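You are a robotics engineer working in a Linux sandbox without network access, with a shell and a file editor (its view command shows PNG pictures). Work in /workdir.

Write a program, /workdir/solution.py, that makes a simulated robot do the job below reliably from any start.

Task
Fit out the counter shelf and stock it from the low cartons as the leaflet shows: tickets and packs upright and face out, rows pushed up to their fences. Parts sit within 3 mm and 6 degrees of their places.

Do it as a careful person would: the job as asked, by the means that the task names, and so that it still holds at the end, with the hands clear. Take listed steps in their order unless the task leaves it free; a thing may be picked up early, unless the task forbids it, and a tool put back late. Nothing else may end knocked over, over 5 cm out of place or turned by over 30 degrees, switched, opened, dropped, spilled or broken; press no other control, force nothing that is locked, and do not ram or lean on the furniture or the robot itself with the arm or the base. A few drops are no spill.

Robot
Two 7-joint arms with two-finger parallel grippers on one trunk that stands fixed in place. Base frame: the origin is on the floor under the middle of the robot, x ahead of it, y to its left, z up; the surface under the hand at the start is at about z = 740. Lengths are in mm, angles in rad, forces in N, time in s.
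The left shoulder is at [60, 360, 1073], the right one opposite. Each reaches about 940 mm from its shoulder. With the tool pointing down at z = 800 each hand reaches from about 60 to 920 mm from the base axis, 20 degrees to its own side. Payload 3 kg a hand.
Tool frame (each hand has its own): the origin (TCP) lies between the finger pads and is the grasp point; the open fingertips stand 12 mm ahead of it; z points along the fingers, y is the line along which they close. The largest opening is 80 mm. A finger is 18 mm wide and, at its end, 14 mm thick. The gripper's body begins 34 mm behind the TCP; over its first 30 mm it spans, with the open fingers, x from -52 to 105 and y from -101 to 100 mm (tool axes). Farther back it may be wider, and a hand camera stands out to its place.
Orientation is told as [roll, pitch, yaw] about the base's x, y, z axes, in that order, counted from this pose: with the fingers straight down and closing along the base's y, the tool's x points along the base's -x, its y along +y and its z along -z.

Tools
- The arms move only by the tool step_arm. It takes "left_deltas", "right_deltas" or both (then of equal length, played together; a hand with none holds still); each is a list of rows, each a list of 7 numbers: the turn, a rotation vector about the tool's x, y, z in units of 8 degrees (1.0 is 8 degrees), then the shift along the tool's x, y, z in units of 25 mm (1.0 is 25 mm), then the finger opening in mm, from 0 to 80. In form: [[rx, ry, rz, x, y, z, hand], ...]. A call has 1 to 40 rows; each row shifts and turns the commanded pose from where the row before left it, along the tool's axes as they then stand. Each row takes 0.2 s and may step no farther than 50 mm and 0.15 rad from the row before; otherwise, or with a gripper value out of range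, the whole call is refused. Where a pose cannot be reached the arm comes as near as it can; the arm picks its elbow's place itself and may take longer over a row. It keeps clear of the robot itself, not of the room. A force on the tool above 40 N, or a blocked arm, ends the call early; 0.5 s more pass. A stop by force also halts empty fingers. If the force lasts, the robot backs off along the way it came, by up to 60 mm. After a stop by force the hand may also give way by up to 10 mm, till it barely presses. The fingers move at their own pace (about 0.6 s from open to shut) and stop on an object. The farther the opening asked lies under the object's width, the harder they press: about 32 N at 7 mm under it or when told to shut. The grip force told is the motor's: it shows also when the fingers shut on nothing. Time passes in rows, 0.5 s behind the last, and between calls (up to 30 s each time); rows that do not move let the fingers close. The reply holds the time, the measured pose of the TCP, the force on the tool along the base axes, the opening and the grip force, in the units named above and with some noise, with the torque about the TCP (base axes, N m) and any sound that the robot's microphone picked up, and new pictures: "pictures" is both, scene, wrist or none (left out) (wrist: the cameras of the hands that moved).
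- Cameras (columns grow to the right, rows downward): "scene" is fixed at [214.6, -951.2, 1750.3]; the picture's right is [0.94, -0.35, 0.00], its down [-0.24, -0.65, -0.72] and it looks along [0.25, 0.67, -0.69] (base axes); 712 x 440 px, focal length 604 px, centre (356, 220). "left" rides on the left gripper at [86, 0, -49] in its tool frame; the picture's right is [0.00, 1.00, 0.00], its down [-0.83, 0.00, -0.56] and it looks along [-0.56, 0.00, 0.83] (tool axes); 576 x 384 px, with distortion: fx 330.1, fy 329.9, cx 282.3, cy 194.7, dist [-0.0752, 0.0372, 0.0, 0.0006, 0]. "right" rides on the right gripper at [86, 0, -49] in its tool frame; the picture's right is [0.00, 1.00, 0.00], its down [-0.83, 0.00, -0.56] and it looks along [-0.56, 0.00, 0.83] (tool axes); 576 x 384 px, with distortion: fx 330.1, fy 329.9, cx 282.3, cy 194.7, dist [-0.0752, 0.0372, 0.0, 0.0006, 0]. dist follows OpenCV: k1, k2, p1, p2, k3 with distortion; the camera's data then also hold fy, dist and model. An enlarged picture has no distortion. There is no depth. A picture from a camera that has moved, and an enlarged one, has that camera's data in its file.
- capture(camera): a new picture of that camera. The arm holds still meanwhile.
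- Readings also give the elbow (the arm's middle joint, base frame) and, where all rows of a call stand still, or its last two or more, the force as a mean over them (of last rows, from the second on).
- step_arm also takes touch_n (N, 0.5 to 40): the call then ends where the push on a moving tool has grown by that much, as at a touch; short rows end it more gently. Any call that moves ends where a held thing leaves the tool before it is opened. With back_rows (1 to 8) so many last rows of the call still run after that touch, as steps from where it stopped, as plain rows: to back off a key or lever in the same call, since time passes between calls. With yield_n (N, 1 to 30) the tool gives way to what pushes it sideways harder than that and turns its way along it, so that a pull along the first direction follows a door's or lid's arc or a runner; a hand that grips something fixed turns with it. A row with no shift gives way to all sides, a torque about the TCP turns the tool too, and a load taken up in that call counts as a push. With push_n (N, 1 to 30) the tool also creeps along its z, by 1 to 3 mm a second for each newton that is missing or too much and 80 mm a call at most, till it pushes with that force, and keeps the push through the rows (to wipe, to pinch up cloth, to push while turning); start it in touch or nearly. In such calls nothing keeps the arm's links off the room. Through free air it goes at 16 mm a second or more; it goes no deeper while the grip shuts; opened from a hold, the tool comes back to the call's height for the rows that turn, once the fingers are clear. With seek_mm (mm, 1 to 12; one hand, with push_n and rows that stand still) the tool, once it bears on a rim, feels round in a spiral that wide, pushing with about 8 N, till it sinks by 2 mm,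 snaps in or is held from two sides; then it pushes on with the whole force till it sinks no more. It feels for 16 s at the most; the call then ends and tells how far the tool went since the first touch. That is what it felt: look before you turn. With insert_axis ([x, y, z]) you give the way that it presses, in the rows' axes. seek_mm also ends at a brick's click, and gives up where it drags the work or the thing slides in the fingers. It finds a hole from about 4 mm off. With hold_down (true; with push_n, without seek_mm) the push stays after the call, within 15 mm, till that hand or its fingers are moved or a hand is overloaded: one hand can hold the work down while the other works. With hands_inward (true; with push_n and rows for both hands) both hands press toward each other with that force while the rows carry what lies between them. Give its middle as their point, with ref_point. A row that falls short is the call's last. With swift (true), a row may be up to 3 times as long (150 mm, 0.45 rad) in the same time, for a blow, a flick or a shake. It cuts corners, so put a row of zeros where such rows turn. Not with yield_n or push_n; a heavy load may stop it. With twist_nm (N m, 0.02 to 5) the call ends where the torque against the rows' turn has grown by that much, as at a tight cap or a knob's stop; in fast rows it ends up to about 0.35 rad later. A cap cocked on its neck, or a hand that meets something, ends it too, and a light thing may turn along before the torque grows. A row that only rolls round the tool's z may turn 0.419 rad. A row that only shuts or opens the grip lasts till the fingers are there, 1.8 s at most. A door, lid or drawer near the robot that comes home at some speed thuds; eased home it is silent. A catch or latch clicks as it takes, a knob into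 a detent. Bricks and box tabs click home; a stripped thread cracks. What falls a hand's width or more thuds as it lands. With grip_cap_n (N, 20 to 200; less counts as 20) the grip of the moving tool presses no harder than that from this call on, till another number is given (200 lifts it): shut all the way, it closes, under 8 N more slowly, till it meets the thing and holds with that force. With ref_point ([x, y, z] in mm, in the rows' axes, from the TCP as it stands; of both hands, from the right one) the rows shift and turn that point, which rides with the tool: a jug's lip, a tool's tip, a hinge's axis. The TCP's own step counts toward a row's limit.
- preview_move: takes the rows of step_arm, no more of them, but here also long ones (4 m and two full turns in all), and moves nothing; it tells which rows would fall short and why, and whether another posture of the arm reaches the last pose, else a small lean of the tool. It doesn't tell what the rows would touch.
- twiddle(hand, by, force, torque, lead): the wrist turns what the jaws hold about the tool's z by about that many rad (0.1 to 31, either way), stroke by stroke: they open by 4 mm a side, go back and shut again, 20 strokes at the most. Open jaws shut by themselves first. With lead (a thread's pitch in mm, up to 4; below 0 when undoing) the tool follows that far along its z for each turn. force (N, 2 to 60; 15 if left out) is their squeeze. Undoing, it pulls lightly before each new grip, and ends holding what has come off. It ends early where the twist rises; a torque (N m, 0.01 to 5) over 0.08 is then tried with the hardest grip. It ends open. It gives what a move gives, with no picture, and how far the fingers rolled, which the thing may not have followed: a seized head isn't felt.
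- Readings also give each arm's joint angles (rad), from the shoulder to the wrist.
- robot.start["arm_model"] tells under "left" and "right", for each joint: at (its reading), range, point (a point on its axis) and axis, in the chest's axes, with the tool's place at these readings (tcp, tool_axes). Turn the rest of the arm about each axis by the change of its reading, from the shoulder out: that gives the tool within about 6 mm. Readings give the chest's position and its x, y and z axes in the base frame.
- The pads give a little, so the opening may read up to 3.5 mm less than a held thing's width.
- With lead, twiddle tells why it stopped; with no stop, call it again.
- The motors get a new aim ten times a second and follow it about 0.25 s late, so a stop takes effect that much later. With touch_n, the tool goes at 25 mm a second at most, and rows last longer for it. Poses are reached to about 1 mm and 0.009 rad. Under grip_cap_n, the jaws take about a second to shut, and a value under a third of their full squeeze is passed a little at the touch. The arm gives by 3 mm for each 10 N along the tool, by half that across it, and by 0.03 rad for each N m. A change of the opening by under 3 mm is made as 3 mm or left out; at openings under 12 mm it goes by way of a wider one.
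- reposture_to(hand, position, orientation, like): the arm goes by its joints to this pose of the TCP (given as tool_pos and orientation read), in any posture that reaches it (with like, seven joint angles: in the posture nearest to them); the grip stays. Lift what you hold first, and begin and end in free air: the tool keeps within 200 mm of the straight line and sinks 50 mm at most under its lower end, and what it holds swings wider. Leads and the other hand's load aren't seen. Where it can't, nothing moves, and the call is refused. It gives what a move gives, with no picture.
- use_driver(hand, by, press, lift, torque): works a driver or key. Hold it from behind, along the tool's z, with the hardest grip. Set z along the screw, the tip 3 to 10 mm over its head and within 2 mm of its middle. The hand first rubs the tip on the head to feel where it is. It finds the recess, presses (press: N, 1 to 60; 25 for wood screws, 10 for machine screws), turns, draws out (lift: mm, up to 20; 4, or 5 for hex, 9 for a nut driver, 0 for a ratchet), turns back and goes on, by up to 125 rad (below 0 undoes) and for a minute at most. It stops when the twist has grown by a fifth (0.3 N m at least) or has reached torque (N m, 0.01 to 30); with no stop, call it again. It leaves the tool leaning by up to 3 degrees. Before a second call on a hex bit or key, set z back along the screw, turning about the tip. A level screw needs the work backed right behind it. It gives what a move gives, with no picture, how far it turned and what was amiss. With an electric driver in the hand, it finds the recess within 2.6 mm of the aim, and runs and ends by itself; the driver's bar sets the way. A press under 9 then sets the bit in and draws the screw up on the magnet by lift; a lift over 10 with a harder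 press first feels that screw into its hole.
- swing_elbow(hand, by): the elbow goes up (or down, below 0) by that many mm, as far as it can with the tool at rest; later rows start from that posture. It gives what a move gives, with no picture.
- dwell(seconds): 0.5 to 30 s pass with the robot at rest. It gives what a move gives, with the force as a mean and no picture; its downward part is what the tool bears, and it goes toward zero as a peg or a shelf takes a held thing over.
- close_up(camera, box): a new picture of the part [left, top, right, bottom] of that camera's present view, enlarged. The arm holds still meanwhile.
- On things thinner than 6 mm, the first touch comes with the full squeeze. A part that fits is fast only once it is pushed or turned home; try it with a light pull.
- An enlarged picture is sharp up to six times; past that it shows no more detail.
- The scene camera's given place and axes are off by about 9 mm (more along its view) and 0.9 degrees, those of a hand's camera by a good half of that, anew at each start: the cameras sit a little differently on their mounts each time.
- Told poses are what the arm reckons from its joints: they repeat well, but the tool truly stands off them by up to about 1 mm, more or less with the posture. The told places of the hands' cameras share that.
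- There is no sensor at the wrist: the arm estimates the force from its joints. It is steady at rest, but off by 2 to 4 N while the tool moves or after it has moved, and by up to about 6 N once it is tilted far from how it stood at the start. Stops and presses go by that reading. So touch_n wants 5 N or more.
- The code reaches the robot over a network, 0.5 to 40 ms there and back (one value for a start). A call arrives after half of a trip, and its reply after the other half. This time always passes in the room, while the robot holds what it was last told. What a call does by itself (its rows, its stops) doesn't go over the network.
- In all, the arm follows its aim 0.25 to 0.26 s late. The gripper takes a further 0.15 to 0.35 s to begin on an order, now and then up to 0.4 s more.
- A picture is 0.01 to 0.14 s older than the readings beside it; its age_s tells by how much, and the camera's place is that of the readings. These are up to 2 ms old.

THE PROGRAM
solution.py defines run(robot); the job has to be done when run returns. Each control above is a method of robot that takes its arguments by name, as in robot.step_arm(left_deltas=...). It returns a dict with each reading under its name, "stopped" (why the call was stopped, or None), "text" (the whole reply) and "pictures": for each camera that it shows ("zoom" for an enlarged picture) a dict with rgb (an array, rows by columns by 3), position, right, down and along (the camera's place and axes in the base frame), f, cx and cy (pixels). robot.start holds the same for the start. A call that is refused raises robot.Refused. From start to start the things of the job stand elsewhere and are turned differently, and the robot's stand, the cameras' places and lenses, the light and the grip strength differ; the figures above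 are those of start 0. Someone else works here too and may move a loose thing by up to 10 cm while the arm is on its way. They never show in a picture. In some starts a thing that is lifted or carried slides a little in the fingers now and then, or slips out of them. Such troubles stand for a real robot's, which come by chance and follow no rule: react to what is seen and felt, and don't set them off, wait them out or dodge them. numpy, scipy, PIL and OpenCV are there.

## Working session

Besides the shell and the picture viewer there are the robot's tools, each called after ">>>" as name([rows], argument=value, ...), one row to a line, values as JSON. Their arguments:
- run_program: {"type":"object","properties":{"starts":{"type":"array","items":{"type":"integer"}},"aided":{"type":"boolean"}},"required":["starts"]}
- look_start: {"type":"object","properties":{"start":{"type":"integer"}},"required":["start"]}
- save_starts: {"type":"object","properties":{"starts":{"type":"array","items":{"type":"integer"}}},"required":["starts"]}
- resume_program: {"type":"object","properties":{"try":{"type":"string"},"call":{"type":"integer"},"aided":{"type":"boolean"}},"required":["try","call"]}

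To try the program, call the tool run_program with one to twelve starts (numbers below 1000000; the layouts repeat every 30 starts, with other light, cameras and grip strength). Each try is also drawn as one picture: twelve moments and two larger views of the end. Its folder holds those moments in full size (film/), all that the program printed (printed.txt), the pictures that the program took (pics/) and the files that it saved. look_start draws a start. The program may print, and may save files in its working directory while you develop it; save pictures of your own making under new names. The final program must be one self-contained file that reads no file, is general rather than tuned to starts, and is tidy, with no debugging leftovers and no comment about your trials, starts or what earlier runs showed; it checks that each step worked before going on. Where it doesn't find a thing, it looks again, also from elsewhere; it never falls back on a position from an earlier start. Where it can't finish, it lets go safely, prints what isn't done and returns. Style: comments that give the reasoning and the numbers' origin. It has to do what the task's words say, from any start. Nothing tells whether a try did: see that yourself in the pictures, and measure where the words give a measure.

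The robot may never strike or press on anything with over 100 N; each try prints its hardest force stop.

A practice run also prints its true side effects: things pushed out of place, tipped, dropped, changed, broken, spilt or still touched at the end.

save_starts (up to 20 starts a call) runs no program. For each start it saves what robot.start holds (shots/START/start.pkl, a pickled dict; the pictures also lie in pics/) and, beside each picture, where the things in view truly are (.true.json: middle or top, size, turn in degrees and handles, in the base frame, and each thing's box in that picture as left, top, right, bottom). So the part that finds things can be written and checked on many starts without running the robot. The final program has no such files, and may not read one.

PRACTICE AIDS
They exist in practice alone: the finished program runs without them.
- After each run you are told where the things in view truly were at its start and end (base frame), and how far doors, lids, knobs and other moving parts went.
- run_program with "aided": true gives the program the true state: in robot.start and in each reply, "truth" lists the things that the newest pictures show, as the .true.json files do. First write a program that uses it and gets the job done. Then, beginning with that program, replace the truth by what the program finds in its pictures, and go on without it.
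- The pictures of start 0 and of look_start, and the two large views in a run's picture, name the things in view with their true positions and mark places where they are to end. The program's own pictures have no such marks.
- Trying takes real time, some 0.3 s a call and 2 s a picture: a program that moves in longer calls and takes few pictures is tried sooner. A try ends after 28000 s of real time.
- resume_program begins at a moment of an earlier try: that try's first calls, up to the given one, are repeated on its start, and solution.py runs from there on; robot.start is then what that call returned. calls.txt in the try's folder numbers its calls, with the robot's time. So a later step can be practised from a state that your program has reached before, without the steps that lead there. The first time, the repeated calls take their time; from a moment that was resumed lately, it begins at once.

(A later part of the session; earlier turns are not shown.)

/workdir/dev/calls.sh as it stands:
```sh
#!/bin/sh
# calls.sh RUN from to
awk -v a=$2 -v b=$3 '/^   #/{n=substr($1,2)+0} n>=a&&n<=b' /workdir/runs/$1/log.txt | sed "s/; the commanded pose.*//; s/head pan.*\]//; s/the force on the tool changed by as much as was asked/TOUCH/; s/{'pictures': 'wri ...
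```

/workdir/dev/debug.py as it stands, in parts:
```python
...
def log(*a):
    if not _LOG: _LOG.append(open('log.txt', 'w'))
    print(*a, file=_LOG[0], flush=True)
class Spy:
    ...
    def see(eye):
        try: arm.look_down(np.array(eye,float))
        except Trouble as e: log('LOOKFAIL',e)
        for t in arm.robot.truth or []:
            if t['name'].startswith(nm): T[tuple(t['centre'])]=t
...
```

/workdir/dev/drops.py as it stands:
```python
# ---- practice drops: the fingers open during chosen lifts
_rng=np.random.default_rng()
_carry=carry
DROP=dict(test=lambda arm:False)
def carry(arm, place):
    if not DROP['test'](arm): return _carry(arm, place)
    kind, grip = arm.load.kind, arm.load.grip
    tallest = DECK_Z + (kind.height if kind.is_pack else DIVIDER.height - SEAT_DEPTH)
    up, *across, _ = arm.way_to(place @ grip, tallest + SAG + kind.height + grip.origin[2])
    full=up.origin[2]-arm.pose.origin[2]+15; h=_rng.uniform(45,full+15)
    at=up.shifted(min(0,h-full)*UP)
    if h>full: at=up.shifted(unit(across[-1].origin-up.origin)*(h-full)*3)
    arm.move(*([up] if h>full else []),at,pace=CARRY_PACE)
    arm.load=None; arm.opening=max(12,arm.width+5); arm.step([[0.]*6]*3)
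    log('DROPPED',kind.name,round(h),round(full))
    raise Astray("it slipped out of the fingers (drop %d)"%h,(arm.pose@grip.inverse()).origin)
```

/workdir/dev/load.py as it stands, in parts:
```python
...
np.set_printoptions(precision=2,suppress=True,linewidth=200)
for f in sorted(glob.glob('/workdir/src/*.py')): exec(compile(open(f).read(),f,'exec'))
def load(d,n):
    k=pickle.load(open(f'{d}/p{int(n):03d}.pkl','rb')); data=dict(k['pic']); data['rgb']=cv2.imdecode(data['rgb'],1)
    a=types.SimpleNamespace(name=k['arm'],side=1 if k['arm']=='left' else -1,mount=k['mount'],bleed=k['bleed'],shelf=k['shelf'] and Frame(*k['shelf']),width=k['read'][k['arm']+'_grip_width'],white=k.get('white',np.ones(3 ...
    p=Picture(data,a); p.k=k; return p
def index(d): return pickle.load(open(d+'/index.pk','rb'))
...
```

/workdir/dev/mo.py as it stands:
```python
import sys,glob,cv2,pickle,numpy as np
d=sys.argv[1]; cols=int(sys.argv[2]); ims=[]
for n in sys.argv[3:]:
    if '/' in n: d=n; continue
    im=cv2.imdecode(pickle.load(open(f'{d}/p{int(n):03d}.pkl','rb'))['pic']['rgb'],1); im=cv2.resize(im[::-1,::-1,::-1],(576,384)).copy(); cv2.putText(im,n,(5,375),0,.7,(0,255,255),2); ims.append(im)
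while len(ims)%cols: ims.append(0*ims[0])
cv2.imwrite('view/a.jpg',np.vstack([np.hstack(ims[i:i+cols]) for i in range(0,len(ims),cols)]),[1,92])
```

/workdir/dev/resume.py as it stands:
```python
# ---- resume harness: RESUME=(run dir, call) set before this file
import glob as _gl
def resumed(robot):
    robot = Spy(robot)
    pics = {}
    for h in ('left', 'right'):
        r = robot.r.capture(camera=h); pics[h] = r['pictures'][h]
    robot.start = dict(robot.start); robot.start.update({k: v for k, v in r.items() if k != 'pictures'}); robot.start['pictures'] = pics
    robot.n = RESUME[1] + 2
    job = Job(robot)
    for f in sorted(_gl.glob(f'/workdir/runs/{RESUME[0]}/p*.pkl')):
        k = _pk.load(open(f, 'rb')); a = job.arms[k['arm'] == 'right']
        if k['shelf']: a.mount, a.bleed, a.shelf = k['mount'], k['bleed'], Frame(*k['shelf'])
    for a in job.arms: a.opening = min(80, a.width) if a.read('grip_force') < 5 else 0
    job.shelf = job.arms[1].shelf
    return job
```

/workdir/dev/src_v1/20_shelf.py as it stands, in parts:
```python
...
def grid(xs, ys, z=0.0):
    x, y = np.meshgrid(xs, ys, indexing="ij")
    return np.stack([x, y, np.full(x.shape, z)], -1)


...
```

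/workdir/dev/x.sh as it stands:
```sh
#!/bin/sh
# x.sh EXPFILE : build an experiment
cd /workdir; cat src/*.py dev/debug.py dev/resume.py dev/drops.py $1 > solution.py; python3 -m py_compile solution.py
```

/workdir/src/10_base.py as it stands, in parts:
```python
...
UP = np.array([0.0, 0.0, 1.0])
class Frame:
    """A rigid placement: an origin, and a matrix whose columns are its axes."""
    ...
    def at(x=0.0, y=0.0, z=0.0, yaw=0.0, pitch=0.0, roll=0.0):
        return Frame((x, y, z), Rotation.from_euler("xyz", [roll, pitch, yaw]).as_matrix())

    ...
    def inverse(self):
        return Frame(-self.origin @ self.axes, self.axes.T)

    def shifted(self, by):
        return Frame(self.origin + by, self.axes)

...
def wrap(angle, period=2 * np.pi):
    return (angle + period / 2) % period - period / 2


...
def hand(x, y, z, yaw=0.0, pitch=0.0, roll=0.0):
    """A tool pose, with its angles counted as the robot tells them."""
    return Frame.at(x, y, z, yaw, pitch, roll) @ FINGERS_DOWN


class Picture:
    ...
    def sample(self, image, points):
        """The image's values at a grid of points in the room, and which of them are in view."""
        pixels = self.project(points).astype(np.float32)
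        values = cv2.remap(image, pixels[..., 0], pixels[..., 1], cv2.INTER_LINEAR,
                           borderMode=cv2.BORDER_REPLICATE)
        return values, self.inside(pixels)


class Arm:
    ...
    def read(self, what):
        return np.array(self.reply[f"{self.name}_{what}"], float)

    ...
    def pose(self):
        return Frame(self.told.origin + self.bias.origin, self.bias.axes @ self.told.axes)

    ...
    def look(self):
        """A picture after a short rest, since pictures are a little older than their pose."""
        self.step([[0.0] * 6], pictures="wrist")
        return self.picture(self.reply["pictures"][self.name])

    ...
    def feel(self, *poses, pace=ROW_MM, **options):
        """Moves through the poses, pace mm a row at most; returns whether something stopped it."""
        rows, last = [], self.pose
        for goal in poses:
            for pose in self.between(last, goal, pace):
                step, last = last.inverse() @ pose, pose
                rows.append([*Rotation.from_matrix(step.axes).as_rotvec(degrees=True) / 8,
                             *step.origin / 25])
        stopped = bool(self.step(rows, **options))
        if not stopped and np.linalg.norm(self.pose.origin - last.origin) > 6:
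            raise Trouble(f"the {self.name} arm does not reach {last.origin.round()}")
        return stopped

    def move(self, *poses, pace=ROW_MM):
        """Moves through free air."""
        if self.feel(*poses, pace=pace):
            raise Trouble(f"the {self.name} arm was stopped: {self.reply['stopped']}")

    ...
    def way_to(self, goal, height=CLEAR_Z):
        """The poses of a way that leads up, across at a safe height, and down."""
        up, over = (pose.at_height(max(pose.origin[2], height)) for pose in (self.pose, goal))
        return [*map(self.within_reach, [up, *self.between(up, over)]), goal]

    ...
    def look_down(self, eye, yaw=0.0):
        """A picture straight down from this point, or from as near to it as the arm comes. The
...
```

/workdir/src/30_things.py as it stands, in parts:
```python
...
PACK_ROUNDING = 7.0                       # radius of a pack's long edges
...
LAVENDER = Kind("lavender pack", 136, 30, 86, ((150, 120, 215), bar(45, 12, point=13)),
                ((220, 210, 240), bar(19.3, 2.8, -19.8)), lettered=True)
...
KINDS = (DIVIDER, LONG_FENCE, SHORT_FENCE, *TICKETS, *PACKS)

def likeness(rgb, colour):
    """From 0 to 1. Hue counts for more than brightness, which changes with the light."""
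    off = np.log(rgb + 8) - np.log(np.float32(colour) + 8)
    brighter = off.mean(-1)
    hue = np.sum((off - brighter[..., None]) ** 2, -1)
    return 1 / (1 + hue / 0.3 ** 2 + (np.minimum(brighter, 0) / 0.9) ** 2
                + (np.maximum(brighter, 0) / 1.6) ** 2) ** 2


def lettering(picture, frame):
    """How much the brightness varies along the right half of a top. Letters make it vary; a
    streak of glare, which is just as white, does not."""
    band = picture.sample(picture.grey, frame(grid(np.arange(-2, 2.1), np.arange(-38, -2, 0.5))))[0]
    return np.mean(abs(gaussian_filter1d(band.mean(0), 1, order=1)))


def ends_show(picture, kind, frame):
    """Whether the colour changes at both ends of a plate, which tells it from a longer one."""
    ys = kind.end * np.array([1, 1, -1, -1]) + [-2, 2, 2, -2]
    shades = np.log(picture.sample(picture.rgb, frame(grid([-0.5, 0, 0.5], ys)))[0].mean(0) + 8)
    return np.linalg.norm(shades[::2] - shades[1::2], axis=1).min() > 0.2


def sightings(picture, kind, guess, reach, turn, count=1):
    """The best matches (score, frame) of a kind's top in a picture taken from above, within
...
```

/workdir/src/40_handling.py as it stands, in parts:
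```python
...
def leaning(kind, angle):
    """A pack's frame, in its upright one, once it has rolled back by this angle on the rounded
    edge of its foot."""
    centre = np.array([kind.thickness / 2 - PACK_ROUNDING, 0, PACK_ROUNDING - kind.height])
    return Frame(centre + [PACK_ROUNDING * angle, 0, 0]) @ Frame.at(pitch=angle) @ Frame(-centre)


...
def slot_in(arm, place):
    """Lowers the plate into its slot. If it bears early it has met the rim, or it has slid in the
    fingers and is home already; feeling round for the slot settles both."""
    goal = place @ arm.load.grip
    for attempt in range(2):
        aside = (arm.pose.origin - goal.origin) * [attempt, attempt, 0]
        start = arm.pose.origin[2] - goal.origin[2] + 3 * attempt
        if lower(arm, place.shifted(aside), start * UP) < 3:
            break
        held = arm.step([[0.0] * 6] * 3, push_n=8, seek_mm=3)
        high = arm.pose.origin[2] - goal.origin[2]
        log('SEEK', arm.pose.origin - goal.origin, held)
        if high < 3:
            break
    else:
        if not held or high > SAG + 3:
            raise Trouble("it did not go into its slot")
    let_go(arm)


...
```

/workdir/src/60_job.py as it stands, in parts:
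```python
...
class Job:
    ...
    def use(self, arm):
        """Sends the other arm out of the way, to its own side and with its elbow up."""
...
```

```bash
cd /workdir && cat > dev/ed.py <<'EOF'
def sub(f,a,b):
    f='/workdir/'+f; s=open(f).read(); assert s.count(a)==1,(f,a,s.count(a)); open(f,'w').write(s.replace(a,b))
def cut(f,a,b,new):
    f='/workdir/'+f; s=open(f).read(); i=s.index(a); j=s.index(b,i) if b else len(s); open(f,'w').write(s[:i]+new+s[j:])
B,SH,T,H,J='src/10_base.py','src/20_shelf.py','src/30_things.py','src/40_handling.py','src/60_job.py'
EOF
python3 - <<'EOF'
exec(open('dev/ed.py').read())
cut(T,'def likeness','def lettering','''def likeness(rgb, colour):
    """From 0 to 1. Hue counts for more than brightness, which changes with the light. An
    overexposed camera pales a colour, so that look of it counts too."""
    misses = []
    for shade in (np.float32(colour), np.minimum(1.6 * np.float32(colour), 255)):
        off = np.log(rgb + 8) - np.log(shade + 8)
        hue = np.sum((off - off.mean(-1, keepdims=True)) ** 2, -1)
        brighter = np.log(rgb + 8).mean(-1) - np.log(np.float32(colour) + 8).mean()
        misses.append(hue / 0.3 ** 2 + (np.minimum(brighter, 0) / 0.9) ** 2
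                      + (np.maximum(brighter, 0) / 1.6) ** 2)
    return 1 / (1 + np.where(rgb.max(-1) > 245, np.minimum(*misses), misses[0])) ** 2


''')
sub(B,'''        if not stopped and np.linalg.norm(self.pose.origin - last.origin) > 6:''','''        if not stopped and np.linalg.norm(self.pose.origin - last.origin) > 10:''')
sub(H,'''        log('SEEK', arm.pose.origin - goal.origin, held)
''','''        log('SEEK', arm.pose.origin - goal.origin, held)
        if not held:    # then its press stays in the commanded pose, at 0.4 mm a newton
            arm.feel(arm.pose.shifted(0.4 * arm.force))
''')
EOF
python3 - <<'EOF'
exec(open('dev/load.py').read())
S=pickle.load(open('view/see.pk','rb'))
for k in KINDS[1:6]:
    R={True:[],False:[]}
    for s in S:
        if s[2]!=k.name or s[6][2]>798: continue
        p=load('runs/'+s[0],s[1]); f=Frame(s[6],s[7])
        if abs(f.inverse()(p.eye)[0])>6: continue
        sc,f=sightings(p,k,f,(6,6),.05)[0]; R[bool(s[3])].append((round(float(sc),2),bool(ends_show(p,k,f)),s[0][4:],s[1]))
    print(k.name,sorted(R[True])[:3],[r for r in R[True] if not r[1]],'FALSE',[r for r in R[False] if r[1] and r[0]>.2])
EOF
```

```text
long fence [(0.42, True, 'start70', 155), (0.46, True, 'start74', 149), (0.47, True, 'start4', 138)] [(0.59, False, 'start67', 120), (0.62, False, 'start67', 160)] FALSE [(0.42, True, 'start67', 172), (0.43, True, 'start67', 174), (0.42, True, 'start67', 185), (0.41, True, 'start67', 192), (0.43, True, 'start67', 199), (0.5, True, 'start67', 228), (0.5, True, 'start67', 235), (0.52, True, 'start67', 242), (0.5, True, 'start67', 249), (0.49, True, 'start67', 256)]
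short fence [(0.44, False, 'start70', 177), (0.44, False, 'start70', 239), (0.45, False, 'start70', 179)] [(0.44, False, 'start70', 177), (0.45, False, 'start70', 179), (0.45, False, 'start70', 189), (0.47, False, 'start70', 237), (0.44, False, 'start70', 239)] FALSE []
blue ticket [(0.56, True, 'start67', 267), (0.61, True, 'start68', 249), (0.61, True, 'start73', 219)] [] FALSE [(0.26, True, 'start68', 291), (0.26, True, 'start68', 297), (0.27, True, 'start68', 299), (0.25, True, 'start68', 301), (0.29, True, 'start68', 308), (0.29, True, 'start68', 314), (0.23, True, 'start74', 203)]
yellow ticket [(0.31, True, 'start73', 263), (0.36, False, 'start73', 259), (0.38, True, 'start20', 199)] [(0.45, False, 'start68', 323), (0.36, False, 'start73', 259)] FALSE []
purple ticket [(0.58, True, 'start39', 300), (0.58, True, 'start71', 286), (0.62, True, 'start71', 288)] [] FALSE []
```

```bash
cd /workdir
cat > dev/exp10.py <<'EOF'
RESUME=('024_start69',524)
def blob(arm,kind,c):
    p=arm.look_down(np.array([c[0],c[1],1000.]))
    xs=np.arange(-90,90.); im=p.sample(p.rgb,grid(xs+c[0],xs+c[1],744+kind.thickness/2))[0]
    m=cv2.morphologyEx(np.uint8(im[...,2]>1.25*im[...,1]),cv2.MORPH_CLOSE,np.ones((9,9)))
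    n,lab,st,_=cv2.connectedComponentsWithStats(m); k=1+st[1:,4].argmax()
    (a,b),(w,h),ang=cv2.minAreaRect(np.argwhere(lab==k).astype(np.float32))
    if w>h: ang+=90
    print('blob',arm.robot.n,a-90+c[0],b-90+c[1],w,h,wrap(ang,180))
    return np.array([a-90+c[0],b-90+c[1]]),wrap(np.radians(ang),np.pi)
def roll_up(arm,kind,c,yaw,shove):
    # upright frame whose +x points to the top of the lying pack
    flat=leaning(kind,np.pi/2)([0,0,-kind.height/2])
    up=Frame.at(c[0],c[1],744+kind.height,yaw)@Frame([-flat[0],0,0])
    r=PACK_ROUNDING
    def tips(a,dx=0):
        p=leaning(kind,a)([kind.thickness/2-r,0,-r])
        return up@hand(p[0]+r+9+dx,0,p[2]-5+0.9*r*(np.pi/2-a)+12)
    arm.opening=0.3*kind.length
    arm.move(*arm.way_to(tips(np.pi/2,6).shifted(50*UP)))
    print(arm.feel(tips(np.pi/2,6),touch_n=8),arm.pose.origin-tips(np.pi/2,6).origin)
    A=np.radians(np.arange(90,-1,-5.))
    way=[tips(a,-5-shove*min(1,(np.pi/2-a)/0.8)) for a in A]
    print(arm.feel(*way[:7],pace=5,touch_n=10),arm.force); arm.look()
    print(arm.feel(*way[7:],pace=5,touch_n=10),arm.force); arm.look()
    arm.move(arm.pose.shifted(30*UP+3*up.axes[:,0]),pace=10)
def run(robot):
    job=resumed(robot); arm=job.use(job.arms[1]); kind=LAVENDER
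    c,yaw=blob(arm,kind,(585,-295))
    roll_up(arm,kind,c,yaw,12)
    blob(arm,kind,c-[50,0])
EOF
dev/x.sh dev/exp10.py
```

```text
(no output)
```

>>> resume_program(try="024_start69", call=524, aided=true)

```text
start 69: the program ran to its end; ended at 1086 s after 15 calls; force stops 0; side effects: none; picture: runs/025_start69/film.png
truly, at the start (base frame, mm): lane divider middle [463.0, 157.0, 774.0], turned -90.0 degrees; lane divider middle [462.0, -43.0, 774.0], turned -90.0 degrees; lane divider middle [494.0, 156.0, 774.0], turned -90.0 degrees; lane divider middle [493.0, -44.0, 774.0], turned -90.0 degrees; long front fence middle [432.0, 206.0, 767.0], turned -90.0 degrees; blue price ticket middle [400.0, -68.0, 771.0], turned -90.0 degrees; short front fence middle [432.0, 57.0, 767.0], turned -90.0 degrees; yellow price ticket middle [401.0, 182.0, 771.0], turned -90.0 degrees; long front fence middle [431.0, -92.0, 767.0], turned -90.0 degrees; purple price ticket middle [401.0, 57.0, 771.0], turned -90.0 degrees; lavender wipes pack middle [442.0, 386.0, 787.0], turned -87.0 degrees; pocket wipes pack middle [505.0, 388.0, 777.0], turned -90.0 degrees; travel wipes pack middle [568.0, 390.0, 776.0], turned -87.0 degrees; lavender wipes pack middle [631.0, 392.0, 787.0], turned 91.0 degrees; pocket wipes pack middle [694.0, 394.0, 777.0], turned -86.0 degrees; travel wipes pack middle [468.0, -303.0, 776.0], turned -82.0 degrees
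truly, at the end (base frame, mm): lane divider middle [643.0, 106.0, 784.0], turned 0.0 degrees; lane divider middle [643.0, -6.0, 784.0], turned 180.0 degrees; lane divider middle [642.0, 254.0, 784.0], turned 0.0 degrees; lane divider middle [642.0, -153.0, 784.0], turned -180.0 degrees; long front fence middle [565.0, 180.0, 778.0], turned -90.0 degrees; blue price ticket middle [539.0, 180.0, 782.0], turned -90.0 degrees; short front fence middle [564.0, 50.0, 777.0], turned -90.0 degrees; yellow price ticket middle [540.0, 50.0, 782.0], turned -90.0 degrees; long front fence middle [564.0, -80.0, 777.0], turned -90.0 degrees; purple price ticket middle [540.0, -80.0, 781.0], turned -90.0 degrees; lavender wipes pack middle [612.0, -79.0, 811.0], turned -90.0 degrees; pocket wipes pack middle [617.0, 51.0, 801.0], turned -90.0 degrees; travel wipes pack middle [658.0, 179.0, 800.0], turned -90.0 degrees; lavender wipes pack middle [582.0, -79.0, 811.0], turned -90.0 degrees; pocket wipes pack middle [652.0, 50.0, 801.0], turned -90.0 degrees; travel wipes pack middle [621.0, 180.0, 800.0], turned -90.0 degrees
blob 530 592.4975128173828 -291.80018615722656 86.63170623779297 135.34487915039062 4.289153099060059
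False [-0.24 -0.66 -0.37]
False [0.1 1.  1.2]
False [0.1 0.3 0.2]
blob 539 578.0779418945312 -292.6259460449219 86.96289825439453 135.267333984375 4.275841236114502
```

```bash
cd /workdir && python3 dev/mo.py runs/025_start69 3 530 534 539; dev/calls.sh 025_start69 531 536 140
```

```text
#531 t1066.8 r n19 [649.8,-286.9,808.9] [-0.002,-0.002,0.079] F[-2.5,0.0,0.9] w40.9/41 g0.2  
#532 t1069.4 r n2 [648.9,-287.8,758.0] [0.0,0.0,0.07] F[-1.5,0.7,-0.1] w40.9/41 g0.1 {'touch_n': 8} 
#533 t1072.9 r n15 [616.9,-289.5,797.7] [0.0,0.0,0.077] F[0.1,1.0,1.2] w40.9/41 g0.1 {'touch_n': 10} 
#534 t1073.6 r n1 [617.0,-289.4,797.6] [0.0,0.0,0.077] F[0.1,1.1,1.0] w40.9/41 g0.1 PIC 
#535 t1079.0 r n24 [543.4,-295.5,841.0] [0.0,0.0,0.077] F[0.1,0.3,0.2] w40.9/41 g0.0 {'touch_n': 10} 
#536 t1079.7 r n1 [543.5,-295.5,841.0] [0.0,0.0,0.077] F[0.2,0.3,0.3] w40.9/41 g0.0 PIC 
```

View /workdir/view/a.jpg

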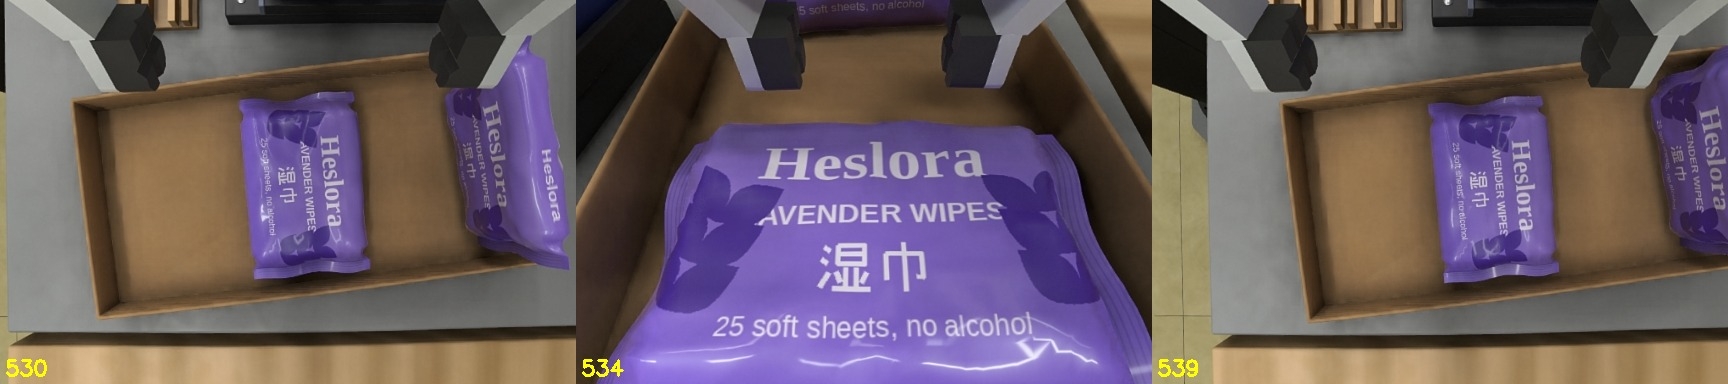

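```bash
cd /workdir && ls && wc -l src/* dev/*.py && cat build.sh
```

```text
__pycache__
build.sh
dev
pics
runs
shots
solution.py
src
start0
view
   306 src/10_base.py
   226 src/20_shelf.py
   147 src/30_things.py
   160 src/40_handling.py
   239 src/60_job.py
    46 dev/ba0.py
    47 dev/ba1.py
    34 dev/base.py
    13 dev/chk.py
    68 dev/debug.py
    16 dev/drops.py
     5 dev/ed.py
    18 dev/ev1.py
    14 dev/ev2.py
    19 dev/ev3.py
    12 dev/ev4.py
    56 dev/exp1.py
    31 dev/exp10.py
    21 dev/exp2.py
    44 dev/exp3.py
    33 dev/exp4.py
    14 dev/exp5.py
    21 dev/exp6.py
    27 dev/exp7.py
    30 dev/exp8.py
    25 dev/exp9.py
   106 dev/geo.py
    20 dev/ik.py
    12 dev/last.py
    14 dev/load.py
     7 dev/m2.py
     7 dev/mo.py
    17 dev/mont.py
    15 dev/moved.py
     6 dev/quad.py
    16 dev/resume.py
  1892 total
#!/bin/sh
# ./build.sh [debug]
cd /workdir; if [ -n "$1" ]; then cat src/*.py dev/debug.py > solution.py; else cat src/*.py > solution.py; fi; python3 -m py_compile solution.py
```

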